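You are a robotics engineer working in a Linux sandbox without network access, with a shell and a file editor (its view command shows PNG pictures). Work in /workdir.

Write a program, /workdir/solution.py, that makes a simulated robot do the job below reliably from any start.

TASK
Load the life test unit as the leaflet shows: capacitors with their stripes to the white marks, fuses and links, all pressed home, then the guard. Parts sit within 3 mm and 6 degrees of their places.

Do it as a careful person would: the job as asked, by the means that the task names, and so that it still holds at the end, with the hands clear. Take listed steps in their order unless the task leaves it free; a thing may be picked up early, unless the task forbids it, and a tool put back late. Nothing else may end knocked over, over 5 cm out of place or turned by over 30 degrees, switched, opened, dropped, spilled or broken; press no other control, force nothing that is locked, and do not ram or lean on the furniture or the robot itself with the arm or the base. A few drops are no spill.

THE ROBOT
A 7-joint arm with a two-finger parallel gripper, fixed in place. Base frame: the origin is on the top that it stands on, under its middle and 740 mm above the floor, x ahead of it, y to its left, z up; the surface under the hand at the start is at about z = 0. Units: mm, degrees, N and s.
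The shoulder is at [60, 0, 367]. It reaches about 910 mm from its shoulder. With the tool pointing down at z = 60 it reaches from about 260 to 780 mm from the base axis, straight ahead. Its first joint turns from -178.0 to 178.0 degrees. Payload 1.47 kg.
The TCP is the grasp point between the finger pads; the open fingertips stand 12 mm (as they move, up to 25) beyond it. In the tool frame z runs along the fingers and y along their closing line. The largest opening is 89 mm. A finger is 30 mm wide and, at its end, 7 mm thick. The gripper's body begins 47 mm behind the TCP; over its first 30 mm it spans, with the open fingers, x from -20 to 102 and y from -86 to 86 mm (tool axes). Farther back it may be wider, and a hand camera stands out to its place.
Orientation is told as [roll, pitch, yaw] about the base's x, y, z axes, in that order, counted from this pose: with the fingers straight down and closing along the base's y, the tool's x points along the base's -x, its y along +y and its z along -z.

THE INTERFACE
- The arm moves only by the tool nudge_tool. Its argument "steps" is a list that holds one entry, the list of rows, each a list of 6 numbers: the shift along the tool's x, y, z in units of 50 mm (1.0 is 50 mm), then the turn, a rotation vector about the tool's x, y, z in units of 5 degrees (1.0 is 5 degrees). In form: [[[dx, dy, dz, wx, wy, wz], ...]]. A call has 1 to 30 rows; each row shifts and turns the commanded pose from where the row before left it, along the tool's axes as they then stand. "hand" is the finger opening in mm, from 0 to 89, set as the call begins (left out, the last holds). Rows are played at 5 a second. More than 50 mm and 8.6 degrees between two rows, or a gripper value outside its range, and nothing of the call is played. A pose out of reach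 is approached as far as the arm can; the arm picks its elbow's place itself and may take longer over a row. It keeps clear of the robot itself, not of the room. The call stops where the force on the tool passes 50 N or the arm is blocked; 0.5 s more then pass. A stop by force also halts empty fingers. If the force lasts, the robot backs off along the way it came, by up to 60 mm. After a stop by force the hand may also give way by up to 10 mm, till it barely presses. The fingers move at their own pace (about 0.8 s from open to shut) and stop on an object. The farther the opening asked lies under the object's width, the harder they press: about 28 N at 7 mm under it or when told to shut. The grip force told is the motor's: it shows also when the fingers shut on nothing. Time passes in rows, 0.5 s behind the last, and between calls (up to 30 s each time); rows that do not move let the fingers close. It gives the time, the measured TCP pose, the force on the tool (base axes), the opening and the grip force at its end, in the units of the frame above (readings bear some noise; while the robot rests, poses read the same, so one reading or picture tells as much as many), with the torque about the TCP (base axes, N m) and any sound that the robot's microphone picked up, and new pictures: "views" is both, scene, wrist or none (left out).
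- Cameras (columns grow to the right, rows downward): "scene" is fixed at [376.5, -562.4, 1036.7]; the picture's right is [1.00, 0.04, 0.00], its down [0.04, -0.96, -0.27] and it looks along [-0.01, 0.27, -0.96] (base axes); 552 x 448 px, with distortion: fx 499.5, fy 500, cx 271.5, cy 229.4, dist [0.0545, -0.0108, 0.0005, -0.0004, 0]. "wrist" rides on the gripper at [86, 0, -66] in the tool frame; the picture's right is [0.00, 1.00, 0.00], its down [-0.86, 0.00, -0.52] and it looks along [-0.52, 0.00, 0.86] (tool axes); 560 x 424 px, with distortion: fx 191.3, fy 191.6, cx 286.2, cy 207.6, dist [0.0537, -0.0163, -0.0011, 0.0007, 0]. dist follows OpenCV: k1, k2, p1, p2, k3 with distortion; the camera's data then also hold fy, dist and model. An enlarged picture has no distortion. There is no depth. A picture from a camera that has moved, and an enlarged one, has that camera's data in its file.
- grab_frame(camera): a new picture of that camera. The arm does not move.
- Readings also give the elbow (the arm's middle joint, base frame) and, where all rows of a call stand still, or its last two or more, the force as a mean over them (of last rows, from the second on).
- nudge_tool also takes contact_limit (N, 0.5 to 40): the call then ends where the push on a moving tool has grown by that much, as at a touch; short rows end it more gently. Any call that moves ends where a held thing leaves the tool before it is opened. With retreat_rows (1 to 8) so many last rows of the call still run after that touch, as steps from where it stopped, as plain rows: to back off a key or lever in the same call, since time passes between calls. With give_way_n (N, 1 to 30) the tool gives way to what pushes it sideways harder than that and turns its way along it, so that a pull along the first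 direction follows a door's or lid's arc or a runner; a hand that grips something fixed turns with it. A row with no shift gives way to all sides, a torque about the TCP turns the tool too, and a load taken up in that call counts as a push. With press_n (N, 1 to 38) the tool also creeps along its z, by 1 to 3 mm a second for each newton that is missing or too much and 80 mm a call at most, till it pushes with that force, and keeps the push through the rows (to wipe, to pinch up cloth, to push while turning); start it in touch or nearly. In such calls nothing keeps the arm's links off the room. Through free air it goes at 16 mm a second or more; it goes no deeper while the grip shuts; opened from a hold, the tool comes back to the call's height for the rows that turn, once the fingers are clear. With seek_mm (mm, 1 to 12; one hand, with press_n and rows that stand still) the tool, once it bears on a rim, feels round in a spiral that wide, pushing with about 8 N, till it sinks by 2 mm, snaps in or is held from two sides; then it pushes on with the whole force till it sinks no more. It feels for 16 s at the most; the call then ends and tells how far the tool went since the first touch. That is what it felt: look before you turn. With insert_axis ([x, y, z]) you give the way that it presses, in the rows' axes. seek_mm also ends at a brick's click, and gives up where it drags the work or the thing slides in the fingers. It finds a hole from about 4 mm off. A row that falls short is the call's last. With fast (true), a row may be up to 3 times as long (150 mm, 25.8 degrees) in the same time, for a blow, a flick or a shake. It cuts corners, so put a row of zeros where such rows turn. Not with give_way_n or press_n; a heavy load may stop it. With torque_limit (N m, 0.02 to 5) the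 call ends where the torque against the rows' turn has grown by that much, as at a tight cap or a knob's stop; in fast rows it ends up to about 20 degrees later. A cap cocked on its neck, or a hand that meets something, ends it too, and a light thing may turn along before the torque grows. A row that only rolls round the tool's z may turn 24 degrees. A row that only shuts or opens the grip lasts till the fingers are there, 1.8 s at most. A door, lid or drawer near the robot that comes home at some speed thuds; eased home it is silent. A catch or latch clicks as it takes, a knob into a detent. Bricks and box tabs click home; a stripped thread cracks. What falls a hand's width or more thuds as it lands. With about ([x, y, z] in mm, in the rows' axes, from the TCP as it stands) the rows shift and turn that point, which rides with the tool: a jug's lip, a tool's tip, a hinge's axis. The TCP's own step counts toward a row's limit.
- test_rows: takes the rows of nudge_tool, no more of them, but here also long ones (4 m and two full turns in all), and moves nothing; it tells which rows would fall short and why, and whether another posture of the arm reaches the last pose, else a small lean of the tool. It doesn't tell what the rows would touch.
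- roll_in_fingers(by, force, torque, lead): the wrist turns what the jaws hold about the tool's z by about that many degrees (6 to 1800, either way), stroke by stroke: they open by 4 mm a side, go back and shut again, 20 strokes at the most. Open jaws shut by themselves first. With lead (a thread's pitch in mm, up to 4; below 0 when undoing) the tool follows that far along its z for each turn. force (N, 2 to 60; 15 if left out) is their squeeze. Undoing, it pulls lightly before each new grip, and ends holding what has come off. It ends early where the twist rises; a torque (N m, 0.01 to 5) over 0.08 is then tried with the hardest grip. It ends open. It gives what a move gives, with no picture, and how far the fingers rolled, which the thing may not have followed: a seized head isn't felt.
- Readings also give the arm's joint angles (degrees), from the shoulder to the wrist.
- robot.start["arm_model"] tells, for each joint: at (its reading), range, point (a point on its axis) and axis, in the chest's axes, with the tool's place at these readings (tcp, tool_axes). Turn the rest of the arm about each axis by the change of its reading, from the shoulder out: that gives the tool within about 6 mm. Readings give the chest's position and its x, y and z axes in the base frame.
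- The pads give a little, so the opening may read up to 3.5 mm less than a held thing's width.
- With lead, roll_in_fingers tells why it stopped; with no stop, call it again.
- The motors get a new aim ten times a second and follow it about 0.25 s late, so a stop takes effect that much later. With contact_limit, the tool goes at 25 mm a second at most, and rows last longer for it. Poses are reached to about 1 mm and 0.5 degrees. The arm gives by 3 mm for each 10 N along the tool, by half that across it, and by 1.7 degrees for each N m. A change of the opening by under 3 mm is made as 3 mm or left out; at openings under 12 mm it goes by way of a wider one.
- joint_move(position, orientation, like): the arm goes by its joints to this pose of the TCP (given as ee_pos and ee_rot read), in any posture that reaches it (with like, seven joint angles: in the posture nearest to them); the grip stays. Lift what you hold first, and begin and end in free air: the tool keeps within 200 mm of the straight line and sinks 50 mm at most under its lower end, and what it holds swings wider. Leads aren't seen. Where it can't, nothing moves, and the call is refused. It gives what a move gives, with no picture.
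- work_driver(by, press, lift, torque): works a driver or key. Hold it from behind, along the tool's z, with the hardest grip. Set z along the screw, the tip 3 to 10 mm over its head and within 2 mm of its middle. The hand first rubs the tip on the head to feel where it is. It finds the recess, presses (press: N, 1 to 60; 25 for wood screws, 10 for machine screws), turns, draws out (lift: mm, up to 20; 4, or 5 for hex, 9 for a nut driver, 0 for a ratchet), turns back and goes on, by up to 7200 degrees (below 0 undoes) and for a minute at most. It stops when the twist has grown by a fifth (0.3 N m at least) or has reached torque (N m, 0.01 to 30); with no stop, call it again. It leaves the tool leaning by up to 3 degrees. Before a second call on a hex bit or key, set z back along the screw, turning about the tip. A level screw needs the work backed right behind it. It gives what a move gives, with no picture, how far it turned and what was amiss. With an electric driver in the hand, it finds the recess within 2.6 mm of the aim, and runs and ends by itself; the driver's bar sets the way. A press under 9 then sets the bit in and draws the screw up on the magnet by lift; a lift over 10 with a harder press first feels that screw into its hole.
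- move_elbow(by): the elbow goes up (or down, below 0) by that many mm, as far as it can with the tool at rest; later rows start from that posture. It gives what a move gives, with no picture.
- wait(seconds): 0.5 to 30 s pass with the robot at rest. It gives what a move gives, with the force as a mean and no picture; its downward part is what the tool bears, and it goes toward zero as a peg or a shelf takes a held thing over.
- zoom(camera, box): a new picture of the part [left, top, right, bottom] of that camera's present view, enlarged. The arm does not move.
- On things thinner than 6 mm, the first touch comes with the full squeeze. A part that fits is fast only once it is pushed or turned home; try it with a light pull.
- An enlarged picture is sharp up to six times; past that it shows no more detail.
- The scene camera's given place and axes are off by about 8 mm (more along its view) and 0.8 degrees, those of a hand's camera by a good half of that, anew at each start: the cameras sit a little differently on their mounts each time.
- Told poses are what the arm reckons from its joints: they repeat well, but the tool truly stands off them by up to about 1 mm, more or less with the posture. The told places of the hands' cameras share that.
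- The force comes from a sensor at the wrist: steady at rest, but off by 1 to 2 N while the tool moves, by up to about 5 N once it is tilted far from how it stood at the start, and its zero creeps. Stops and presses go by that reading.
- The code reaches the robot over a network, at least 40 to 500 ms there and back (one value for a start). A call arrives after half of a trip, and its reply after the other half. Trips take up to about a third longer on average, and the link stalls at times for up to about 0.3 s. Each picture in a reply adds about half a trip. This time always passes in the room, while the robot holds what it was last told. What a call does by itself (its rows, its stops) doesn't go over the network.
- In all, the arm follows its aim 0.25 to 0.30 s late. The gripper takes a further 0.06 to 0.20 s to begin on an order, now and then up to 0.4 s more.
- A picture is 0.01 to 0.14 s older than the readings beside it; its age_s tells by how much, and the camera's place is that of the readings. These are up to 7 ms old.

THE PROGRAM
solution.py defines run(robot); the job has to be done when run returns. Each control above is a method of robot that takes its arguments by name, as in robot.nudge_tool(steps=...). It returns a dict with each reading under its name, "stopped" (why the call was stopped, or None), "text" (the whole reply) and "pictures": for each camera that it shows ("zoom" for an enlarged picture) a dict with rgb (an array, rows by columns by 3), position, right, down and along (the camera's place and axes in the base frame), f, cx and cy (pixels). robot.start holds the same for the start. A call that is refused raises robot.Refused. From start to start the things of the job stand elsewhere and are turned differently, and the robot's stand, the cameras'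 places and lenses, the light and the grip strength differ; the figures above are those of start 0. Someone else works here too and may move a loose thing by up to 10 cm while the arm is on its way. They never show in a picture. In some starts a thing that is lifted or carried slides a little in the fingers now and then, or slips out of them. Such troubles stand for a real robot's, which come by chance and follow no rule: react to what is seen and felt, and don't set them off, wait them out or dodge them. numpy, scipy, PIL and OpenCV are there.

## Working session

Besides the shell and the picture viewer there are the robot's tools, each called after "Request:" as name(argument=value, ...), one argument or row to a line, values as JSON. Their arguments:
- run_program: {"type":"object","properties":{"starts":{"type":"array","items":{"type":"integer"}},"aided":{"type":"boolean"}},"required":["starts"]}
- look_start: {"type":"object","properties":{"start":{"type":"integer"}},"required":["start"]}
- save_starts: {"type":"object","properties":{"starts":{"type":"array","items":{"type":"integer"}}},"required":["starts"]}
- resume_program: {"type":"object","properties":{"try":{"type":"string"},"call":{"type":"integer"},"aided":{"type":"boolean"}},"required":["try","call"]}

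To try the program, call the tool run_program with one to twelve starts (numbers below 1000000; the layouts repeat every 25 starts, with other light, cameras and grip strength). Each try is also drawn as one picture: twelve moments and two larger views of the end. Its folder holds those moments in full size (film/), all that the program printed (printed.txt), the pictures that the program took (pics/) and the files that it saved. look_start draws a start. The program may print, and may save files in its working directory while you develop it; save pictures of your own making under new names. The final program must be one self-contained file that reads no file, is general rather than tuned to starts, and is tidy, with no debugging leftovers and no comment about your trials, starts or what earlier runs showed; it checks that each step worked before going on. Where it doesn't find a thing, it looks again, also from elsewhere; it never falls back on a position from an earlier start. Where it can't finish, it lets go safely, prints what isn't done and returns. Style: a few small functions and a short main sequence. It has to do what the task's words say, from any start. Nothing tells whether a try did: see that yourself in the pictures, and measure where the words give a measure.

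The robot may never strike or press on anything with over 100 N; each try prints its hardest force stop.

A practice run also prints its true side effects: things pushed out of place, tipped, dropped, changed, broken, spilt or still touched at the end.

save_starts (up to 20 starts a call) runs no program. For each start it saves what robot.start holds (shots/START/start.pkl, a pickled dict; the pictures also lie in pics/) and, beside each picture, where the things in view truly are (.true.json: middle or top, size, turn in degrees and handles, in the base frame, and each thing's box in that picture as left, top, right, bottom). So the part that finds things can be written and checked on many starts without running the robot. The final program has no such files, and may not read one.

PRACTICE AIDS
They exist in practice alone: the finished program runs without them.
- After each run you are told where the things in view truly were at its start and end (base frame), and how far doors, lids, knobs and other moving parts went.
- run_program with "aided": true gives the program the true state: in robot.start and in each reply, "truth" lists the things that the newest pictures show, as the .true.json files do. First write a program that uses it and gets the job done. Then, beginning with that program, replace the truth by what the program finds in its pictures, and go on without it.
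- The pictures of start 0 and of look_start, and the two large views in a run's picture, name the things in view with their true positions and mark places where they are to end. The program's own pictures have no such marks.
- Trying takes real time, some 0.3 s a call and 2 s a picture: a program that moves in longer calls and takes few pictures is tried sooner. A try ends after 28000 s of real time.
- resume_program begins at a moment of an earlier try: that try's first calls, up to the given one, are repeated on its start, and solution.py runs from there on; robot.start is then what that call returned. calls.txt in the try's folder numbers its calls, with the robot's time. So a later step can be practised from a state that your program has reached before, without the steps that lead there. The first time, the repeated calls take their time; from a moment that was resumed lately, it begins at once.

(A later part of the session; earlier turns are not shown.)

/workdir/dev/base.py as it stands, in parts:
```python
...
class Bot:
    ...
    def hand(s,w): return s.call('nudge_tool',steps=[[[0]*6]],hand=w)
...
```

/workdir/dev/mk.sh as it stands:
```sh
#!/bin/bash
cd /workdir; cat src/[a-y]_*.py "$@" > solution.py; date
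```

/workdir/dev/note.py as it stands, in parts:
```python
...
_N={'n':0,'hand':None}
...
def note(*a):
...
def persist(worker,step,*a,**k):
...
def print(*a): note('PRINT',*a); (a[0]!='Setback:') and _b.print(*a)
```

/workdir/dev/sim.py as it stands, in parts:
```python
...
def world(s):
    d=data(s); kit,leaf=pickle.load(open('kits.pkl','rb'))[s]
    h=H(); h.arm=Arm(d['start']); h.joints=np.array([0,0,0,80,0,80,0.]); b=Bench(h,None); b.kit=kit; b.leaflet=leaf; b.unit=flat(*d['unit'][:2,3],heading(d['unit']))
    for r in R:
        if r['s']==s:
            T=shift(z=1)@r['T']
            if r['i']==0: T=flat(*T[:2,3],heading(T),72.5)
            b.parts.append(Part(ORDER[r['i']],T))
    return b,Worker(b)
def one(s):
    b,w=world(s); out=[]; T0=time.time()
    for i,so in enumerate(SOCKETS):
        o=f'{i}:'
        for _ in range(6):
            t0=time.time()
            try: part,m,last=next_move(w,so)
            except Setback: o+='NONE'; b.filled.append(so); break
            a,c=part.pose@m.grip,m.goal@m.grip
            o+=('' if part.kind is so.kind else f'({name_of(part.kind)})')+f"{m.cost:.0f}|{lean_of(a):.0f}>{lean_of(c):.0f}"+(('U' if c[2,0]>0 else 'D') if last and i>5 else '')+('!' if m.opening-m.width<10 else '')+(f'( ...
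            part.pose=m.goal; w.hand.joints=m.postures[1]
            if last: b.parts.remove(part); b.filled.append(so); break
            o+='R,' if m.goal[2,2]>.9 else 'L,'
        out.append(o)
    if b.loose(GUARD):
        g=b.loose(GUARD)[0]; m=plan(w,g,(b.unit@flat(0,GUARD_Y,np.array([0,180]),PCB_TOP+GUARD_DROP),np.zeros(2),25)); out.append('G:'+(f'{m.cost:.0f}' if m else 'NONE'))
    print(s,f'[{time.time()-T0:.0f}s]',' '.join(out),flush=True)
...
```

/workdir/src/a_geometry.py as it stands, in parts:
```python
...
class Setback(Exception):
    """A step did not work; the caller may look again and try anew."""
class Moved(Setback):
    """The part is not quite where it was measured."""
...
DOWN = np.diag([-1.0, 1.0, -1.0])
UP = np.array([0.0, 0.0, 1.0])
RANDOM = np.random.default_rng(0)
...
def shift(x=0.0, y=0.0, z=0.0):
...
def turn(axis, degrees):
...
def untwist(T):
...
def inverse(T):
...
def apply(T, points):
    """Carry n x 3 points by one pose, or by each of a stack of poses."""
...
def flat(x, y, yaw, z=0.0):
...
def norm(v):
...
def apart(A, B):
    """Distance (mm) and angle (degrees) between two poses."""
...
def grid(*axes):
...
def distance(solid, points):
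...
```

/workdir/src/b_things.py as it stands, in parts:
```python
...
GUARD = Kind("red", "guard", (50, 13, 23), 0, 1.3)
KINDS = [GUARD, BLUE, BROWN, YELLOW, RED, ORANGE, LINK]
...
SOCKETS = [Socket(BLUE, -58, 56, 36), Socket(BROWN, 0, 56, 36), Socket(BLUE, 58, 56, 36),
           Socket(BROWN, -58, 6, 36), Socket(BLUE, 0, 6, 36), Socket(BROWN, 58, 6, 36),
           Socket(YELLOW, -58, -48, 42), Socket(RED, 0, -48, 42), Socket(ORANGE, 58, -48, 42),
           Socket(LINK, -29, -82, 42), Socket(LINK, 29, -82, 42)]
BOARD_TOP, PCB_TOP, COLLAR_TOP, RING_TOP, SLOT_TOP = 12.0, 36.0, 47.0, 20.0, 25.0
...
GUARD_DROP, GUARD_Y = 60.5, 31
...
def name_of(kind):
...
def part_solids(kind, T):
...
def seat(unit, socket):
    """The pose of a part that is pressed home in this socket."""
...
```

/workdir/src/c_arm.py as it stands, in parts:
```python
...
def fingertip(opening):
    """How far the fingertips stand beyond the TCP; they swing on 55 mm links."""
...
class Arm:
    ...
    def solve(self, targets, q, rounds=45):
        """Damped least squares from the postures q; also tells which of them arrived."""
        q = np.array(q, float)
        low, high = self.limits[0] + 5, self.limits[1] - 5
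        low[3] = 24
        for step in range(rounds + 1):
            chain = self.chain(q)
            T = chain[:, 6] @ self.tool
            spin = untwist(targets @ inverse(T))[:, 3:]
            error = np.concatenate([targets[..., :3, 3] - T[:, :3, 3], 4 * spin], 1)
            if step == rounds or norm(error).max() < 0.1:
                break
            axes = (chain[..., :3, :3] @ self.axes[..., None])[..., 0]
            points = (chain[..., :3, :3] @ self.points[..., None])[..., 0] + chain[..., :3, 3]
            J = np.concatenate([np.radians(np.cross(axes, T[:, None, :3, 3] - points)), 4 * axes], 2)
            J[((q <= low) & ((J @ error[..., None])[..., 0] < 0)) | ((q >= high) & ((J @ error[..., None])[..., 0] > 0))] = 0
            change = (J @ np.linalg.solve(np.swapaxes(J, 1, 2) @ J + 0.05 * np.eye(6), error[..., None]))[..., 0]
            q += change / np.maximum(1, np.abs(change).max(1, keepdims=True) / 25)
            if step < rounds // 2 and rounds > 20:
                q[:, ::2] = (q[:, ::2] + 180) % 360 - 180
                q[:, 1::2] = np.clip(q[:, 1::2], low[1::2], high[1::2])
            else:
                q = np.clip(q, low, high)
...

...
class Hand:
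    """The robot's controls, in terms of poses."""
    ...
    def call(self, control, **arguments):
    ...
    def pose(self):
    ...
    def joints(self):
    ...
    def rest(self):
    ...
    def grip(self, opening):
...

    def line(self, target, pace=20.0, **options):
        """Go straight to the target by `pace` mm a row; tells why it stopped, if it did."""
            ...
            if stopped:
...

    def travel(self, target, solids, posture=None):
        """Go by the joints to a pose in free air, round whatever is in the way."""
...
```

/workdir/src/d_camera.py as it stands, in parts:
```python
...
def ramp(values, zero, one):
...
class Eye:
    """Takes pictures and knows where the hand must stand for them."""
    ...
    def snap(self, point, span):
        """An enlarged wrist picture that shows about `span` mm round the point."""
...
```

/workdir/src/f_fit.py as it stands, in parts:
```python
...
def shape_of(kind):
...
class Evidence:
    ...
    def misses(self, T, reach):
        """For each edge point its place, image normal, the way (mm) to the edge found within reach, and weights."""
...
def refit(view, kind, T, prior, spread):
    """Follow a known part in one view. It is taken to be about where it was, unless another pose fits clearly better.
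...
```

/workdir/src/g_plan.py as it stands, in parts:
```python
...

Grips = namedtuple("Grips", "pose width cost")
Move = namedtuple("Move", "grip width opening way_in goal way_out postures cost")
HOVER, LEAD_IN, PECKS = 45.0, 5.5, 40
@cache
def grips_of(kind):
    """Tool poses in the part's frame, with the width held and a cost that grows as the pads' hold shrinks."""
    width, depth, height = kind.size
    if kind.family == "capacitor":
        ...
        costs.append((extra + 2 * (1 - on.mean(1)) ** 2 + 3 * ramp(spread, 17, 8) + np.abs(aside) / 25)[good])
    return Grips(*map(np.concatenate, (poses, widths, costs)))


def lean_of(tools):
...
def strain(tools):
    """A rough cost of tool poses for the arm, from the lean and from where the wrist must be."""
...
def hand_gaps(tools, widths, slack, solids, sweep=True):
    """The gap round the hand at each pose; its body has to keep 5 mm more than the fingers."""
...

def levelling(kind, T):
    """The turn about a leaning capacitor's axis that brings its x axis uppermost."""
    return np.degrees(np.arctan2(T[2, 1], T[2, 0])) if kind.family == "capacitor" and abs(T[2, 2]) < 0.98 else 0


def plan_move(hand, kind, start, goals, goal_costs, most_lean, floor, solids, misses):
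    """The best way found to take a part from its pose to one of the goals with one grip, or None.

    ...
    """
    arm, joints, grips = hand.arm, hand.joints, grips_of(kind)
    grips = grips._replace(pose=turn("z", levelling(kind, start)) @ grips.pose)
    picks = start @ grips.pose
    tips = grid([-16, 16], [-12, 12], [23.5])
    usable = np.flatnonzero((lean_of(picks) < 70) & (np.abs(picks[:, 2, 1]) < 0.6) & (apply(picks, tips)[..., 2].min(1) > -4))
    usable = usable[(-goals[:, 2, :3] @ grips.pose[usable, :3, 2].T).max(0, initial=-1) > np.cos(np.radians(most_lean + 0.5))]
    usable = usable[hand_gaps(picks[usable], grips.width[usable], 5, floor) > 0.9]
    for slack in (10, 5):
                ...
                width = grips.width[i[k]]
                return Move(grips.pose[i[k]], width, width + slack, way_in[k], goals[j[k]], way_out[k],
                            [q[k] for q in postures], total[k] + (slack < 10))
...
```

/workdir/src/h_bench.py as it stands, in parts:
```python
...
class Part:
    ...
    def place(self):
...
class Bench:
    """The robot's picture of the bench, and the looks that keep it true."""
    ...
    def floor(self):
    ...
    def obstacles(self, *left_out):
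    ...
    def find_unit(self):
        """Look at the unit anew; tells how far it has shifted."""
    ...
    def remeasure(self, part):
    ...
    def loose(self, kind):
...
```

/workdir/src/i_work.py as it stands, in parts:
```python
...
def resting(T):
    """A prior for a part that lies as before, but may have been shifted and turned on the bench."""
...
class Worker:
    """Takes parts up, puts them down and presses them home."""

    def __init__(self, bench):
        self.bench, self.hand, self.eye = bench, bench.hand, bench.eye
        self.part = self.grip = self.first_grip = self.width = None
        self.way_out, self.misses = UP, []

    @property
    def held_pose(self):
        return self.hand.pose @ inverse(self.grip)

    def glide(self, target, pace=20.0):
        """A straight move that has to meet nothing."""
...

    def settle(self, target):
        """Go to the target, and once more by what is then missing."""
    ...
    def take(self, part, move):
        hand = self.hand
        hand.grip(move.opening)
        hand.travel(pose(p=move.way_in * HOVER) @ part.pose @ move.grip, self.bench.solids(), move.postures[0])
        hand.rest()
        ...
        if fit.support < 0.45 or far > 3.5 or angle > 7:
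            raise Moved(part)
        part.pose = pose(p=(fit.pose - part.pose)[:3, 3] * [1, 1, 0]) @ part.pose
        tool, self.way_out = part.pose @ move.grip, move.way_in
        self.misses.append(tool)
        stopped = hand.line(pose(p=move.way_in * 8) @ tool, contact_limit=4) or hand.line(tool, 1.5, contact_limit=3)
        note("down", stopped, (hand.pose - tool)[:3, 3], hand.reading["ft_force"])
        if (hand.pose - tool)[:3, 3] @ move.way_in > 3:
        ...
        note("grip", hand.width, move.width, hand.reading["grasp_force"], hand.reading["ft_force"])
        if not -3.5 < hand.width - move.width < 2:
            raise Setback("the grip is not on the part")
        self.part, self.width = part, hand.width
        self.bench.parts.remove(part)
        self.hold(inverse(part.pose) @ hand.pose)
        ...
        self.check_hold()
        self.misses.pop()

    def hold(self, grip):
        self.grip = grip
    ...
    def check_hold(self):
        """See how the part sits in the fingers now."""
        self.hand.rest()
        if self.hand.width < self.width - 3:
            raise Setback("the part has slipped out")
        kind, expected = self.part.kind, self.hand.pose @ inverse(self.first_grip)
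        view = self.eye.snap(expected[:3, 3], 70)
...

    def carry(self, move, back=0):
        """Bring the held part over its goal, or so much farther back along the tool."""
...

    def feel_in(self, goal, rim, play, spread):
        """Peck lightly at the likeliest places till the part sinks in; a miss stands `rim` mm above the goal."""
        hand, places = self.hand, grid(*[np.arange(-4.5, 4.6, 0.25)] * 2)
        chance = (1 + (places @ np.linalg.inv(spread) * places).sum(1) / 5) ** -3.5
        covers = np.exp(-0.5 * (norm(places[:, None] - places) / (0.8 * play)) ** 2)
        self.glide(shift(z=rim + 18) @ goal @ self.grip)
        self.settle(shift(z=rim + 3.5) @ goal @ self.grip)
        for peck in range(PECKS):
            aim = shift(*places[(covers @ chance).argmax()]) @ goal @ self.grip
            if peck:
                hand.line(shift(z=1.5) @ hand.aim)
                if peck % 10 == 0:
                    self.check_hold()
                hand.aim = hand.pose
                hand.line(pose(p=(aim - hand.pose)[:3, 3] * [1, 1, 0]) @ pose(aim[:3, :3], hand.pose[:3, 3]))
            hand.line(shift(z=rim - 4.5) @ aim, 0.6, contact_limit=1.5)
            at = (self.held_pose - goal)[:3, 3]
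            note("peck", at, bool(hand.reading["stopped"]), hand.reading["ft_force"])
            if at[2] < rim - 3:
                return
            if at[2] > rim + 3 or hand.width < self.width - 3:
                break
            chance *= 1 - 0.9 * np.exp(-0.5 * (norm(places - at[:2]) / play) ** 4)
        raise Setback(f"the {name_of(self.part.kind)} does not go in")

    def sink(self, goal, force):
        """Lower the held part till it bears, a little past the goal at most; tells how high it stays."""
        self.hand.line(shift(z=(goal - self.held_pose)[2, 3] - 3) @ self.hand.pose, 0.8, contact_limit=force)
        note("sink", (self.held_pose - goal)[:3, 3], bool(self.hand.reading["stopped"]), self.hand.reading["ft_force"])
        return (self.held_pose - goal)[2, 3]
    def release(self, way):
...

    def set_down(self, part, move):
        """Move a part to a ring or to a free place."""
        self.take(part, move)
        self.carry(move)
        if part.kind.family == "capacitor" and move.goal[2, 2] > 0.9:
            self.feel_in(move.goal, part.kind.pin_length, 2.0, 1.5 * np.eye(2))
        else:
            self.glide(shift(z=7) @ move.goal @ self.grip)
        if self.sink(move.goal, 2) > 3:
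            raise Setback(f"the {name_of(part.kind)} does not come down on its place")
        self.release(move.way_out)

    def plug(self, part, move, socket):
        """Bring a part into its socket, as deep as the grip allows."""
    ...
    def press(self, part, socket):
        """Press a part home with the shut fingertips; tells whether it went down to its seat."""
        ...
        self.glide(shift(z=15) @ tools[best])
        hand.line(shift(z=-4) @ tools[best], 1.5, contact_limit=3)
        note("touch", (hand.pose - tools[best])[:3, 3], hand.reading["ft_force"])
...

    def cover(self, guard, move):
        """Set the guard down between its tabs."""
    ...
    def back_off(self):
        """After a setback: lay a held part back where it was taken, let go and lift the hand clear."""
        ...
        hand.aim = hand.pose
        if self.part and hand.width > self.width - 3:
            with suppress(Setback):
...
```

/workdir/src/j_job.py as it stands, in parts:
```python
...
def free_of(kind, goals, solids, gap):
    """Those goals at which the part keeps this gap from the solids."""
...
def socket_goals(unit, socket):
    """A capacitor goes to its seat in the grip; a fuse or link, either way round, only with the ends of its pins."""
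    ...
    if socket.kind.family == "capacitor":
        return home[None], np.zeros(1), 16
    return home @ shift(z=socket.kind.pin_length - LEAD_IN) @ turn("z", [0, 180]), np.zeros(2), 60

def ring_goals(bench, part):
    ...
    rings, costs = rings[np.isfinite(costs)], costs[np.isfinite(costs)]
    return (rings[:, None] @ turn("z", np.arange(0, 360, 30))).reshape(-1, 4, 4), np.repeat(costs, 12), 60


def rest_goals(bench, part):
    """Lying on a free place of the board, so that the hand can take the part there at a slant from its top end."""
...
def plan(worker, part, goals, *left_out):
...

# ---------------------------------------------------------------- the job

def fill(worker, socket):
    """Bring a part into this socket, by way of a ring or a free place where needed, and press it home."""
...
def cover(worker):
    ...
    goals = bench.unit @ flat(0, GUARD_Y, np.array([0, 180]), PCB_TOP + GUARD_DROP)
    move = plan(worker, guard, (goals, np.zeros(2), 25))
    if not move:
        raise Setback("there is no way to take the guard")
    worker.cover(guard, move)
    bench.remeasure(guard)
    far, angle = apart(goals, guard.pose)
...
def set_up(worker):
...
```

```bash
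cd /workdir; cp -r src dev/src_020; python - <<'EOF'
import re
def sub(f,a,b,n=1):
    s=open(f).read(); assert s.count(a)>=1,(f,a); open(f,'w').write(s.replace(a,b,n))
f='src/c_arm.py'
sub(f,"        low[3] = 24\n","        low[3], high[3] = 24, 167\n")
f='src/g_plan.py'
sub(f,'Grips = namedtuple("Grips", "pose width cost")\nMove = namedtuple("Move", "grip width opening way_in goal way_out postures cost")',
      'Grips = namedtuple("Grips", "pose width cost firm")\nGoals = namedtuple("Goals", "pose cost most_lean")\nMove = namedtuple("Move", "grip width opening firm way_in goal way_out postures cost")')
sub(f,'''@cache
def grips_of(kind):
    """Tool poses in the part's frame, with the width held and a cost that grows as the pads' hold shrinks."""''','''@cache
def square_grips(kind):
    """Tool poses in the part's frame, with the width held and a cost that grows as the pads' hold shrinks."""''')
sub(f,'''    return Grips(*map(np.concatenate, (poses, widths, costs)))
''','''    return Grips(*map(np.concatenate, (poses, widths, costs)), True)


def levelling(kind, T):
    """The turn about a leaning capacitor's axis that brings its x axis uppermost."""
    return np.degrees(np.arctan2(T[2, 1], T[2, 0])) if kind.family == "capacitor" and abs(T[2, 2]) < 0.98 else 0


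def firm_grips(part):
    grips = square_grips(part.kind)
    return grips._replace(pose=turn("z", levelling(part.kind, part.pose)) @ grips.pose)


def pinches(part):
    """Grips on any two spots that face each other: good enough to carry the part, as it lies, out of a tight place."""
    shape = shape_of(part.kind)
    points = np.vstack([shape.skin[:, :3], shape.edges[:, :3]])
    on_pin = points[:, 2] < -part.kind.size[2] / 2 - 0.1
    yaw, lean, roll = grid(np.arange(0, 360, 10), np.arange(-45, 46, 15), [-15, 0, 15]).T
    tools = inverse(pose(part.pose[:3, :3])) @ turn("z", yaw) @ turn("y", lean) @ turn("x", roll) @ pose(DOWN)
    x, y, z = np.moveaxis(apply(inverse(tools), points).astype(np.float32), -1, 0)
    poses, widths, costs = [], [], []
    for aside, reach in grid(np.arange(-28, 29, 4), np.arange(-11, 11, 2.5)):
        inset = np.minimum(15 - np.abs(x - aside), reach - z)
        outer, spots, good = [], [], True
        for side in (y, -y):
            outer.append(np.where(inset > -1, side, -99).max(1))
            near = np.exp(np.where(inset > 2, 2 * (side - outer[-1][:, None]), -60))
            good &= near.max(1) > 0.1
            spots.append(near @ np.c_[points, on_pin] / near.sum(1, keepdims=True))
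        width, line = outer[0] + outer[1], (spots[0] - spots[1])[:, :3]
        skew = np.degrees(np.arccos(np.clip((line * tools[:, :3, 1]).sum(1) / (norm(line) + 1e-6), -1, 1)))
        good &= (skew < 27) & (width > 6)
        poses.append((tools @ shift(aside, (outer[0] - outer[1]) / 2, reach - fingertip(np.maximum(width, 0))))[good])
        widths.append(width[good].round())
        costs.append((3 + skew / 12 + norm((spots[0] + spots[1])[:, :3]) / 16 + 1.5 * (spots[0] + spots[1])[:, 3])[good])
    return Grips(*map(np.concatenate, (poses, widths, costs)), False)
''')
sub(f,'''def levelling(kind, T):
    """The turn about a leaning capacitor's axis that brings its x axis uppermost."""
    return np.degrees(np.arctan2(T[2, 1], T[2, 0])) if kind.family == "capacitor" and abs(T[2, 2]) < 0.98 else 0


def plan_move(hand, kind, start, goals, goal_costs, most_lean, floor, solids, misses):''','''def plan_move(hand, grips, start, goals, floor, solids, misses):''')
sub(f,'''    arm, joints, grips = hand.arm, hand.joints, grips_of(kind)
    grips = grips._replace(pose=turn("z", levelling(kind, start)) @ grips.pose)
''','''    arm, joints, (goals, goal_costs, most_lean) = hand.arm, hand.joints, goals
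''')
sub(f,"width, width + slack, way_in[k]","width, width + slack, grips.firm, way_in[k]")
f='src/j_job.py'
sub(f,"return home[None], np.zeros(1), 16","return Goals(home[None], np.zeros(1), 16)")
sub(f,'return home @ shift(z=socket.kind.pin_length - LEAD_IN) @ turn("z", [0, 180]), np.zeros(2), 60','return Goals(home @ shift(z=socket.kind.pin_length - LEAD_IN) @ turn("z", [0, 180]), np.zeros(2), 60)')
sub(f,'return (rings[:, None] @ turn("z", np.arange(0, 360, 30))).reshape(-1, 4, 4), np.repeat(costs, 12), 60','return Goals((rings[:, None] @ turn("z", np.arange(0, 360, 30))).reshape(-1, 4, 4), np.repeat(costs, 12), 60)')
s=open(f).read()
a=s.index('def rest_goals'); b=s.index('# ---------------------------------------------------------------- the job')
s=s[:a]+'''def free_places(bench, part):
    """Poses on the board, with their costs, in which the hand can take the lying part at a slant from its top end."""
    kind, solids = part.kind, bench.obstacles(part)
    x, y, yaw = grid(np.arange(-315, 316, 30), np.arange(-130, 131, 26), np.arange(0, 360, 30)).T
    places = bench.kit @ flat(x, y, yaw, BOARD_TOP + kind.size[1] / 2)
    places = free_of(kind, places @ turn("x", 90), solids, 16)
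    tools = [places @ turn("x", -45) @ turn("z", 90) @ pose(DOWN) @ shift(z=-22) @ turn("z", roll) for roll in (0, 180)]
    gaps = [hand_gaps(shift(z=8) @ tool, np.full(len(tool), kind.size[0]), 14, solids, False) for tool in tools]
    costs = strain(tools[0]) + 4 * ramp(gaps[0], 8, 0) + 4 * ramp(gaps[1], 8, 0) + norm(places[:, :3, 3] - part.place) / 400
    best = np.argsort(costs + 0.5 * RANDOM.random(len(costs)))[:24]
    return places[best], costs[best]


def lying_goals(bench, part):
    """Lying on a free place, with any side up."""
    kind, (places, costs) = part.kind, free_places(bench, part)
    rolls = turn("z", np.arange(0, 360, 15) - levelling(kind, part.pose) if kind.family == "capacitor" else [0, 180])
    return Goals((places[:, None] @ rolls).reshape(-1, 4, 4), np.repeat(costs, len(rolls)), 60)


def shifted_goals(bench, part):
    """On a free place, but with the same side up as now."""
    places, costs = free_places(bench, part)
    bearings = [np.degrees(np.arctan2(T[..., 1, 2], T[..., 0, 2])) for T in (places, part.pose)]
    poses = flat(places[:, 0, 3], places[:, 1, 3], bearings[0] - bearings[1]) @ pose(part.pose[:3, :3])
    lowest = apply(poses[:1], shape_of(part.kind).skin[:, :3])[..., 2].min(initial=0)
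    return Goals(shift(z=bench.kit[2, 3] + BOARD_TOP - lowest) @ poses, costs, 60)


def guard_rest_goals(bench, guard):
    x, y, yaw = grid(np.arange(-280, 281, 35), np.arange(-110, 111, 22), np.arange(0, 360, 90)).T
    places = bench.kit @ flat(x, y, yaw, BOARD_TOP + GUARD_DROP)
    places = free_of(GUARD, places[norm(places[:, :3, 3] - guard.place) > 90], bench.obstacles(guard), 8)
    return Goals(places, norm(places[:, :3, 3] - guard.place) / 200, 25)


def cheapest(worker, parts, goals_for, grips_for=firm_grips):
    """The part with the cheapest move to its goals, and that move; None if there is none."""
    bench, moves = worker.bench, []
    for part in parts:
        goals = goals_for(bench, part)
        if len(goals.pose):
            moves.append((part, plan_move(worker.hand, grips_for(part), part.pose, goals, bench.floor(), bench.obstacles(part), worker.misses)))
    return min(((part, move) for part, move in moves if move), key=lambda pair: pair[1].cost, default=None)


def clearing_move(worker, parts):
    """A move that takes one of these parts to a free place."""
    if parts and parts[0].kind is GUARD:
        return cheapest(worker, parts, guard_rest_goals)
    choice = cheapest(worker, parts, lying_goals)
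    if choice and choice[1].cost < 11:
        return choice
    pinch = cheapest(worker, parts, shifted_goals, pinches)
    return min(filter(None, (choice, pinch)), key=lambda pair: pair[1].cost, default=None)


def neighbours(bench, parts):
    """The other loose things close to these parts, nearest first."""
    def gap(other):
        return min(distance(solid, part.place) for solid in part_solids(other.kind, other.pose) for part in parts if part is not other)

    return sorted((other for other in bench.parts if parts != [other] and gap(other) < 70), key=gap)


def next_move(worker, socket):
    """The part to move next, its move, and whether that ends in the socket."""
    bench = worker.bench
    parts = bench.loose(socket.kind)
    if not parts:
        raise Setback(f"no {name_of(socket.kind)} is to be found")
    direct = cheapest(worker, parts, lambda *_: socket_goals(bench.unit, socket))
    if direct:
        return *direct, True
    choice = socket.kind.family == "capacitor" and cheapest(worker, parts, ring_goals)
    choice = choice or clearing_move(worker, parts)
    for other in [] if choice else neighbours(bench, parts):
        choice = choice or clearing_move(worker, [other])
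    if not choice:
        raise Setback(f"there is no way to take a {name_of(socket.kind)}")
    return *choice, False


'''+s[b:]
s=s.replace('''    move = plan(worker, guard, (goals, np.zeros(2), 25))
    if not move:
        raise Setback("there is no way to take the guard")
    worker.cover(guard, move)
''','''    choice = cheapest(worker, [guard], lambda *_: Goals(goals, np.zeros(2), 25))
    if not choice:
        raise Setback("there is no way to take the guard")
    worker.cover(*choice)
''')
open(f,'w').write(s)
f='dev/sim.py'
sub(f,"m=plan(w,g,(b.unit@flat(0,GUARD_Y,np.array([0,180]),PCB_TOP+GUARD_DROP),np.zeros(2),25)); out.append('G:'+(f'{m.cost:.0f}' if m else 'NONE'))","m=cheapest(w,[g],lambda *_:Goals(b.unit@flat(0,GUARD_Y,np.array([0,180]),PCB_TOP+GUARD_DROP),np.zeros(2),25)); out.append('G:'+(f'{m[1].cost:.0f}' if m else 'NONE'))")
sub(f,"o+='R,' if m.goal[2,2]>.9 else 'L,'","o+='P,' if not m.firm else 'R,' if m.goal[2,2]>.9 else 'L,'")
sub(f,"except Setback: o+='NONE'; b.filled.append(so); break","""except Setback:
                o+='NONE'; pickle.dump((b.kit,b.leaflet,b.unit,[(KINDS.index(p.kind),p.pose) for p in b.parts],[SOCKETS.index(x) for x in b.filled]),open(f'none_{s}_{i}.pkl','wb')); b.filled.append(so); break""")
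sub(f,"            T=shift(z=1)@r['T']\n","            T=shift(z=1)@r['T']\n            if (s,r['i'])==(12,9): T=shift(*r['t']['centre'])@turn('z',r['t']['yaw'])@turn('x',90)@shift(z=5.6)\n")
EOF
cd dev; export OMP_NUM_THREADS=1 OPENBLAS_NUM_THREADS=1; python - <<'EOF'
from sim import *
print([r['t'] for r in R if (r['s'],r['i'])==(12,9)])
b,w=world(8)
for p in b.parts[1:3]+b.parts[7:8]+b.parts[-1:]:
    t=time.time(); g=pinches(p); print(name_of(p.kind),len(g.pose),time.time()-t,np.unique(g.width))
EOF
time python sim.py 1 2 3 4 5 6 8 10 12 16 20 14
```

```text
[{'name': 'orange plug-in fuse', 'centre': [530.0, -189.0, 17.0], 'size': [29.0, 9.0, 32.0], 'yaw': -44.0, 'tilt': 90, 'foot_top_z': [12.0, 21.0]}]
brown capacitor 28958 2.081882953643799 [11. 20. 21. 24. 25. 26. 27. 28. 29. 30. 31. 32. 33. 34. 35. 36. 37. 38. 39. 40. 41.]
blue capacitor 54632 2.185879945755005 [28. 29. 30. 31. 32. 33. 34. 35. 36. 37.]
red fuse 20048 1.0064878463745117 [ 8.  9. 20. 21. 22. 23. 24. 25. 26. 27. 28. 29. 30. 31. 32. 33. 34. 35. 36. 37. 38. 39. 40. 41.]
link 24824 1.0260863304138184 [16. 22. 23. 24. 25. 26. 27. 28. 29. 30. 31. 32. 33. 34. 35. 36. 37. 38. 39. 40. 41.]
1 [68s] 0:4|60>30R,1|0>0 1:9|34>60R,2|0>0 2:4|30>60R,1|0>0 3:11|34>60R,1|0>0 4:4|30>60R,1|0>0 5:6|33>33(11s)P,3|45>45R,1|0>0 6:4|7>7!L,9|45>45D! 7:8|7>7!L,8|52>38D! 8:4|1>0!L,10|45>45U! 9:11|38>53D 10:8|33>33P,7|27>0L,8|60>30D G:3
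3 [58s] 0:3|45>45R,1|15>15 1:4|45>45R,1|0>0 2:3|30>60R,1|0>0 3:7|34>60R,1|0>0 4:4|33>60R,1|0>0 5:7|45>45(12s)P,3|46>45R,1|0>0 6:5|1>0!L,6|45>45D! 7:6|45>45D! 8:6|59>53D! 9:6|29>60D 10:5|37>0L,4|52>38D G:2
2 [177s] 0:4|45>45R,1|15>15 1:4|45>45R,2|15>15 2:5|60>30R,1|15>15 3:4|32>60R,2|0>0 4:6|33>60R,1|0>0 5:8|32>60R,2|0>0 6:8|27>0L,7|45>45D! 7:9|15>15P,6|53>38D! 8:5|15>15(16s)P,5|0>0(21s)P,5|0>0(21s)P,5|0>0(20s)P,5|0>0(20s)P,5|0>0(21s)P, 9:5|36>53U 10:6|37>53U G:3
4 [63s] 0:3|46>45R,1|15>15 1:4|60>30R,1|0>0 2:4|45>45R,1|0>0 3:1|15>15L,3|45>45R,1|0>0 4:10|33>60R,1|0>0 5:5|0>0(9s)P,3|46>45R,1|0>0 6:7|2>0!L,7|45>45D! 7:8|20>53D! 8:7|0>0!L,6|45>45D! 9:3|49>23D 10:6|26>0L,4|52>38D G:2
6 [57s] 0:3|45>45R,1|0>0 1:3|45>45R,1|0>0 2:7|33>60R,1|0>0 3:3|61>30R,1|0>0 4:8|62>30R,1|0>0 5:2|0>0L,3|45>45R,1|0>0 6:6|13>8!L,6|45>45D! 7:6|8>8!L,6|45>45D! 8:6|39>53D! 9:7|8>8L,5|38>53U 10:10|30>30P,4|51>38D G:2
5 [154s] 0:4|30>60R,1|15>15 1:4|45>45R,2|15>15 2:5|48>45R,1|0>0 3:9|47>45R,1|0>0 4:6|29>60R,1|15>15 5:5|32>30L,3|45>45R,1|0>0 6:8|38>53D! 7:6|15>15(9s)P,4|0>0(18s)P,5|0>0(18s)P,4|0>0(18s)P,4|0>0(19s)P,4|0>0(17s)P, 8:10|30>30(8s)P,6|44>45D! 9:6|8>8L,5|37>53U 10:11|25>45L,4|38>53U G:3
8 [86s] 0:1|15>15(11s) 1:3|45>45R,1|0>0 2:1|15>15 3:3|45>45(13s)R,1|0>0 4:6|30>60R,1|0>0 5:1|0>0(13s)L,3|45>45R,1|0>0 6:10|15>15P,6|46>45D! 7:4|30>0!L,6|45>45U! 8:6|1>0!L,7|38>53U! 9:6|18>15L,5|38>53U 10:5|0>0L,5|52>38D
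12 [41s] 0:4|45>45R,1|15>15 1:4|45>45R,1|0>0 2:8|32>60R,1|15>15 3:6|47>45R,1|0>0 4:10|30>60R,1|0>0 5:7|61>30R,1|0>0 6:8|37>53D! 7:2|1>0!L,6|52>38D! 8:6|37>53D! 9:5|44>45D 10:6|12>8L,4|52>38D G:2
10 [52s] 0:3|30>60R,1|0>0 1:7|15>15 2:3|45>45R,1|0>0 3:4|46>45R,1|0>0 4:4|44>45R,1|0>0 5:5|33>60R,2|0>0 6:6|38>53D! 7:11|30>30P,6|46>45U! 8:11|15>15P,6|45>45U! 9:4|15>15L,5|38>53U 10:10|26>22L,4|52>38D G:2
20 [91s] 0:4|61>30R,1|0>0 1:4|30>60R,2|0>0 2:4|47>45R,1|15>15 3:2|14>15L,4|45>45R,1|0>0 4:4|31>60R,1|15>15 5:5|0>0(16s)P,4|44>45R,2|0>0 6:9|45>45D! 7:(guard)5|23>23(11s)R,13|30>30(13s)P,6|46>45D! 8:9|38>53D! 9:9|51>60D 10:4|8>8L,4|52>38D G:2
16 [113s] 0:6|31>60R,2|15>15 1:8|45>45(9s)R,3|15>15 2:9|33>60R,2|15>15 3:2|14>15(27s)L,4|45>45R,3|15>15 4:4|21>15L,5|45>45R,2|15>15 5:10|47>47(28s)P,5|44>45R,3|15>15 6:10|29>30!L,7|52>38D! 7:6|52>38D! 8:7|29>60U! 9:8|60>30D 10:9|1>0L,4|52>38D G:1
14 [56s] 0:5|61>30R,1|15>15 1:3|46>45R,1|0>0 2:3|47>45R,1|0>0 3:4|48>45R,1|0>0 4:4|35>30L,3|45>45R,1|15>15 5:5|16>21L,3|45>45R,1|0>0 6:12|45>45P,8|67>23D! 7:9|0>0L,6|52>38D! 8:4|24>0!L,8|68>23D! 9:7|68>23D 10:11|23>8L,8|60>30D G:2
real	8m52.145s
user	16m18.878s
sys	0m26.453s
```

```bash
cd /workdir; python - <<'EOF'
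def sub(f,a,b,n=1):
    s=open(f).read(); assert s.count(a)>=1,(f,a); open(f,'w').write(s.replace(a,b,n))
f='src/g_plan.py'
sub(f,'''    tips = grid([-16, 16], [-12, 12], [23.5])
    usable = np.flatnonzero((lean_of(picks) < 70) & (np.abs(picks[:, 2, 1]) < 0.6) & (apply(picks, tips)[..., 2].min(1) > -4))
    usable = usable[(-goals[:, 2, :3] @ grips.pose[usable, :3, 2].T).max(0, initial=-1) > np.cos(np.radians(most_lean + 0.5))]
''','''    tips, tilts = apply(grips.pose, grid([-16, 16], [0], [24.5])), np.unique(goals[:, 2].round(3), axis=0).T
    above_board = (tips @ tilts[:3] + tilts[3]).min(1) > floor[-1].pose[2, 3] + floor[-1].half[2] + 0.5
    upright = -grips.pose[:, :3, 2] @ tilts[:3] > np.cos(np.radians(most_lean + 0.5))
    usable = np.flatnonzero((above_board & upright).any(1) & (lean_of(picks) < 70) & (np.abs(picks[:, 2, 1]) < 0.6)
                            & ((tips @ start[2, :3]).min(1) + start[2, 3] > -1.5))
''')
f='src/i_work.py'
sub(f,"self.part = self.grip = self.first_grip = self.width = None","self.part = self.grip = self.first_grip = self.width = self.firm = None")
sub(f,'''        hand.grip(move.opening)
        hand.travel(''','''        self.misses.append(part.pose @ move.grip)
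        hand.grip(move.opening)
        hand.travel(''')
sub(f,'''        self.misses.append(tool)
''','')
sub(f,'''            raise Moved(part)
''','''            self.misses.pop()
            raise Moved(part)
''')
sub(f,'''note("down", stopped, (hand.pose - tool)[:3, 3], hand.reading["ft_force"])''','''note("down", bool(stopped), (hand.pose - tool)[:3, 3], hand.reading["ft_force"], probe(hand, move.way_in) if stopped else "")''')
sub(f,'''        if not -3.5 < hand.width - move.width < 2:
''','''        if not (-3.5 if move.firm else -0.45 * move.width) < hand.width - move.width < (2 if move.firm else 4):
''')
sub(f,"self.part, self.width = part, hand.width\n","self.part, self.width, self.firm = part, hand.width, move.firm\n")
sub(f,'''        if self.hand.width < self.width - 3:
            raise Setback("the part has slipped out")
''','''        if not self.holding:
            raise Setback("the part has slipped out")
        if not self.firm:
            return
''')
sub(f,'''    def glide(self''','''    @property
    def holding(self):
        return self.part is not None and self.hand.width > (self.width - 3 if self.firm else 0.55 * self.width)

    def glide(self''')
sub(f,"if self.part and hand.width > self.width - 3:","if self.holding:")
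s=open(f).read()
a=s.index('    def feel_in'); b=s.index('    def sink')
s=s[:a]+'''    def feel_in(self, goal, rim, play, spread):
        """Peck lightly at the likeliest places till the part sinks in; a miss stands `rim` mm above the goal."""
        hand, places = self.hand, grid(*[np.arange(-4.5, 4.6, 0.25)] * 2)
        chance = (1 + (places @ np.linalg.inv(spread) * places).sum(1) / 5) ** -3.5
        covers = np.exp(-0.5 * (norm(places[:, None] - places) / (0.8 * play)) ** 2)
        self.glide(shift(z=rim + 18) @ goal @ self.grip)
        self.settle(shift(z=rim + 3.5) @ goal @ self.grip)
        for peck in range(PECKS):
            aim = shift(*places[(covers @ chance).argmax()]) @ goal @ self.grip
            if peck:
                hand.line(shift(z=max(2, rim + 2.5 - at[2])) @ hand.aim, 3)
                if peck % 8 == 0:
                    self.check_hold()
                hand.aim = hand.pose
                hand.line(pose(p=(aim - hand.pose)[:3, 3] * [1, 1, 0]) @ pose(aim[:3, :3], hand.pose[:3, 3]))
            for force in (1.5, 4, 6):
                hand.line(shift(z=rim - 7) @ aim, 0.6, contact_limit=force)
                at = (self.held_pose - goal)[:3, 3]
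                note("peck", force, at, bool(hand.reading["stopped"]), hand.reading["ft_force"], hand.reading["wrist_torque"])
                if at[2] < rim - 3:
                    return
                if at[2] > rim - (-1 if force < 2 else 0.7):
                    break
            if at[2] > rim + 3 or not self.holding:
                break
            chance *= 1 - 0.9 * np.exp(-0.5 * (norm(places - at[:2]) / play) ** 4)
        raise Setback(f"the {name_of(self.part.kind)} does not go in")

'''+s[b:]
a=s.index('    def set_down'); b=s.index('    def plug')
s=s[:a]+'''    def set_down(self, part, move):
        """Move a part to a ring or to a free place."""
        self.take(part, move)
        self.carry(move)
        if part.kind.family == "capacitor" and move.goal[2, 2] > 0.9 and move.firm:
            self.feel_in(move.goal, part.kind.pin_length, 2.0, 1.5 * np.eye(2))
        else:
            self.glide(shift(z=7 if move.firm else 18) @ move.goal @ self.grip)
        if self.sink(move.goal, 2) > 3 and move.firm:
            raise Setback(f"the {name_of(part.kind)} does not come down on its place")
        self.release(move.way_out)

'''+s[b:]
a=s.index('        hand.line(shift(z=-4) @ tools[best], 1.5'); b=s.index('    def cover')
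s=s[:a]+'''        hand.line(shift(z=-4) @ tools[best], 1.5, contact_limit=2.5)
        touch = hand.pose
        note("touch", (touch - tools[best])[:3, 3], hand.reading["ft_force"])
        if not hand.reading["stopped"]:
            raise Setback(f"the {name_of(part.kind)} is not in its socket")
        firm = self.push()
        height = (hand.pose - tools[best])[2, 3]
        hand.line(pose(p=(hand.pose - touch)[:3, 3] * [0, 0, 1]) @ touch, 4)
        hand.line(shift(z=HOVER) @ tools[best], 15)
        hand.rest()
        view = self.eye.snap(home[:3, 3], 80)
        fit = refit(view, part.kind, home, resting(home), 2)
        note("home", part.kind, fit, firm, height, untwist(inverse(home) @ fit.pose).round(1), [view])
        if fit.support > 0.6:
            part.pose = fit.pose
        else:
            self.bench.remeasure(part)
        return firm and abs(height) < 2.2

    def push(self):
        """Push down harder step by step, till a snap is heard or the force is full; tells whether it came to that.

        The arm gives outwards under the load, so each step also takes out the sideways force.
        """
        hand, start = self.hand, self.hand.pose[:3, 3]
        zero, force = hand.rest(), np.zeros(3)
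        inwards = (hand.arm.points[0] - start) * [1, 1, 0]
        for _ in range(22):
            depth = np.clip((39 - force[2]) / 3.5, 0.8, 2.2)
            step = (0.3 * inwards / norm(inwards) * (force[2] > 1) - UP) * depth + 0.15 * force * [1, 1, 0]
            reply = hand.step(step)
            force = np.array(reply["ft_force"]) - zero
            note("  push", (hand.aim[:3, 3] - start).round(1), (hand.pose[:3, 3] - start).round(1), force.round(1), "snap" in reply["text"], reply.get("heard"))
            if reply["stopped"] or norm((hand.pose[:3, 3] - start)[:2]) > 5:
                break
            if force[2] > 37.5 or "snap" in reply["text"]:
                return True
        return False

'''+s[b:]
open(f,'w').write(s)
sub('src/c_arm.py','''    def line(self''','''    def step(self, way):
        """Shift the aim a little, whatever the force, and stay there for a steady reading."""
        reply = self.call("nudge_tool", steps=[[[*(way @ self.aim[:3, :3] / 50), 0, 0, 0]] + [[0] * 6] * 2])
        self.aim = self.pose if reply["stopped"] else pose(p=way) @ self.aim
        return reply

    def line(self''')
f='src/j_job.py'
s=open(f).read()
a=s.index('def fill'); b=s.index('def cover')
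s=s[:a]+'''def sits(part, home):
    """Whether the part stands at its seat, and a capacitor with its stripe to the mark."""
    far, angle = apart(home @ turn("z", [0] if part.kind.family == "capacitor" else [0, 180]), part.pose)
    return far.min() < 4.5 and angle.min() < 8


def fill(worker, socket):
    """Bring a part into this socket, by way of a ring or a free place where needed, and press it home."""
    bench = worker.bench
    for _ in range(8):
        part, move, last = next_move(worker, socket)
        note("MOVE", socket, part.kind, part.place, last, move.firm, move.cost, lean_of(part.pose @ move.grip), lean_of(move.goal @ move.grip), (move.goal @ move.grip)[2, 0], move.goal, move.width, move.opening)
        try:
            if not last:
                worker.set_down(part, move)
                if part.pose[2, 2] < 0.9 or part.kind is GUARD or not move.firm:
                    bench.remeasure(part)
                continue
            before = bench.unit
            if bench.find_unit() > 4:
                raise Setback("the unit has been moved")
            worker.plug(part, move._replace(goal=bench.unit @ inverse(before) @ move.goal), socket)
        except Moved:
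            bench.remeasure(part)
            continue
        for _ in range(2):
            pressed = worker.press(part, socket)
            if not sits(part, seat(bench.unit, socket)):
                break
            if pressed:
                bench.parts.remove(part)
                bench.filled.append(socket)
                return
        bench.remeasure(part)
    raise Setback(f"the {name_of(socket.kind)} would not go home")


'''+s[b:]
open(f,'w').write(s)
EOF
cat >> dev/note.py <<'EOF'

class Cap(Exception): pass
def probe(hand,way):
    f0=hand.rest(); t0=np.array(hand.reading['wrist_torque']); aim=hand.aim
    r=hand.step(-1.8*way); F=np.array(r['ft_force'])-f0; M=np.array(r['wrist_torque'])-t0
    hand.step(1.8*way); R=hand.pose[:3,:3]
    return f"PROBE F{(F@R).round(1)} r{((np.cross(F,M)*1000/max(F@F,.1))@R).round(0)} up{(UP@R).round(2)} q{hand.joints.round()}"
_rec=recover
def recover(worker):
    _N['setbacks']=_N.get('setbacks',0)+1
    if _N['setbacks']>_N.get('most',2): worker.back_off(); raise Cap('setbacks')
    _rec(worker)
_c2=Hand.call
def _c3(self,control,**k):
    if self.reading['time']-self.robot.start['time']>_N.get('limit',2600) and not _N.get('t0'): raise Cap('time')
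    return _c2(self,control,**k)
Hand.call=_c3
_run=run
def run(robot):
    try: _run(robot)
    except Cap as c: print('CAP',c)
    note('END wall',_time.time()-_T0)
_T0=_time.time()
EOF
cat > dev/e8.py <<'EOF'

_N['limit']=900; _N['most']=1
def _run(robot):
    hand = Hand(robot)
    worker = Worker(Bench(hand, Eye(hand)))
    set_up(worker)
    for i in (6,9,7,10,8): persist(worker, fill, SOCKETS[i], tries=1)
    persist(worker, cover, tries=1)
EOF
cd dev; export OMP_NUM_THREADS=1 OPENBLAS_NUM_THREADS=1; time python sim.py 2 5; cd ..; dev/mk.sh dev/note.py dev/e8.py; python -c "import solution"
```

```text
2 [124s] 0:4|45>45R,1|15>15 1:4|45>45R,2|0>0 2:5|60>30R,1|15>15 3:4|32>60R,3|15>15 4:6|33>60R,1|15>15 5:7|29>60R,2|0>0 6:7|27>0L,6|45>45U! 7:9|15>15P,6|53>38D! 8:6|0>0(10s)P,5|0>0(12s)P,5|0>0(12s)P,5|0>0(13s)P,5|0>0(13s)P,5|0>0(13s)P, 9:5|36>53U 10:6|37>53U G:3
5 [141s] 0:4|30>60R,1|15>15 1:4|45>45R,2|15>15 2:6|48>45R,1|15>15 3:9|47>45R,1|0>0 4:6|29>60R,1|0>0 5:5|32>30L,3|45>45R,1|0>0 6:8|38>53D! 7:6|15>15(9s)P,4|0>0(15s)P,4|0>0(13s)P,4|0>0(14s)P,4|0>0(15s)P,4|0>0(15s)P, 8:10|15>15P,6|44>45D! 9:6|16>15L,4|52>38D 10:9|15>15P,6|50>60D G:2
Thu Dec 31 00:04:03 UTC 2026
real	2m21.714s
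user	4m16.374s
sys	0m6.571s
```

```bash
cd /workdir; python - <<'EOF'
f='src/j_job.py'
s=open(f).read()
a=s.index('def lying_goals'); b=s.index('def guard_rest_goals')
s=s[:a]+'''def on_board(bench, kind, poses):
    lowest = apply(poses, shape_of(kind).edges[:, :3])[..., 2].min(-1)
    return shift(z=bench.kit[2, 3] + BOARD_TOP - lowest) @ poses


def lying_goals(bench, part):
    """Lying on a free place with any side up; a part that stands on its head may also be tipped past its balance there."""
    kind, (places, costs) = part.kind, free_places(bench, part)
    rolls = turn("z", np.arange(0, 360, 15) - levelling(kind, part.pose) if kind.family == "capacitor" else [0, 180])
    if part.pose[2, 2] < -0.8:
        places, costs = np.concatenate([places, places @ turn("x", 35)]), np.r_[costs, costs + 2]
    return Goals(on_board(bench, kind, (places[:, None] @ rolls).reshape(-1, 4, 4)), np.repeat(costs, len(rolls)), 60)


def shifted_goals(bench, part):
    """On a free place, but with the same side up as now."""
    places, costs = free_places(bench, part)
    bearings = [np.degrees(np.arctan2(T[..., 1, 2], T[..., 0, 2])) for T in (places, part.pose)]
    poses = flat(places[:, 0, 3], places[:, 1, 3], bearings[0] - bearings[1]) @ pose(part.pose[:3, :3])
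    return Goals(on_board(bench, part.kind, poses), costs, 60)


'''+s[b:]
open(f,'w').write(s)
EOF
cd dev; export OMP_NUM_THREADS=1 OPENBLAS_NUM_THREADS=1; time python sim.py 2 5; cd ..; dev/mk.sh dev/note.py dev/e8.py; python -c "import solution"
```

```text
2 [59s] 0:4|45>45R,1|15>15 1:4|45>45R,2|0>0 2:5|60>30R,1|15>15 3:4|32>60R,3|15>15 4:6|33>60R,1|15>15 5:7|29>60R,2|0>0 6:7|27>0L,6|45>45U! 7:9|15>15P,6|53>38D! 8:7|1>55!L,3|35>0!L,7|52>38D! 9:4|36>53D 10:6|37>53D G:2
5 [81s] 0:4|30>60R,1|15>15 1:4|45>45R,2|15>15 2:6|48>45R,1|15>15 3:9|47>45R,1|0>0 4:6|29>60R,1|0>0 5:5|32>30L,3|45>45R,1|0>0 6:8|38>53D! 7:6|15>15(16s)P,7|1>55!L,3|35>0!L,6|45>45U! 8:10|30>30P,6|44>45U! 9:6|16>15L,5|52>38D 10:9|15>15P,5|58>53D G:2
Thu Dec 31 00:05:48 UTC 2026
real	1m21.129s
user	2m13.924s
sys	0m4.676s
```

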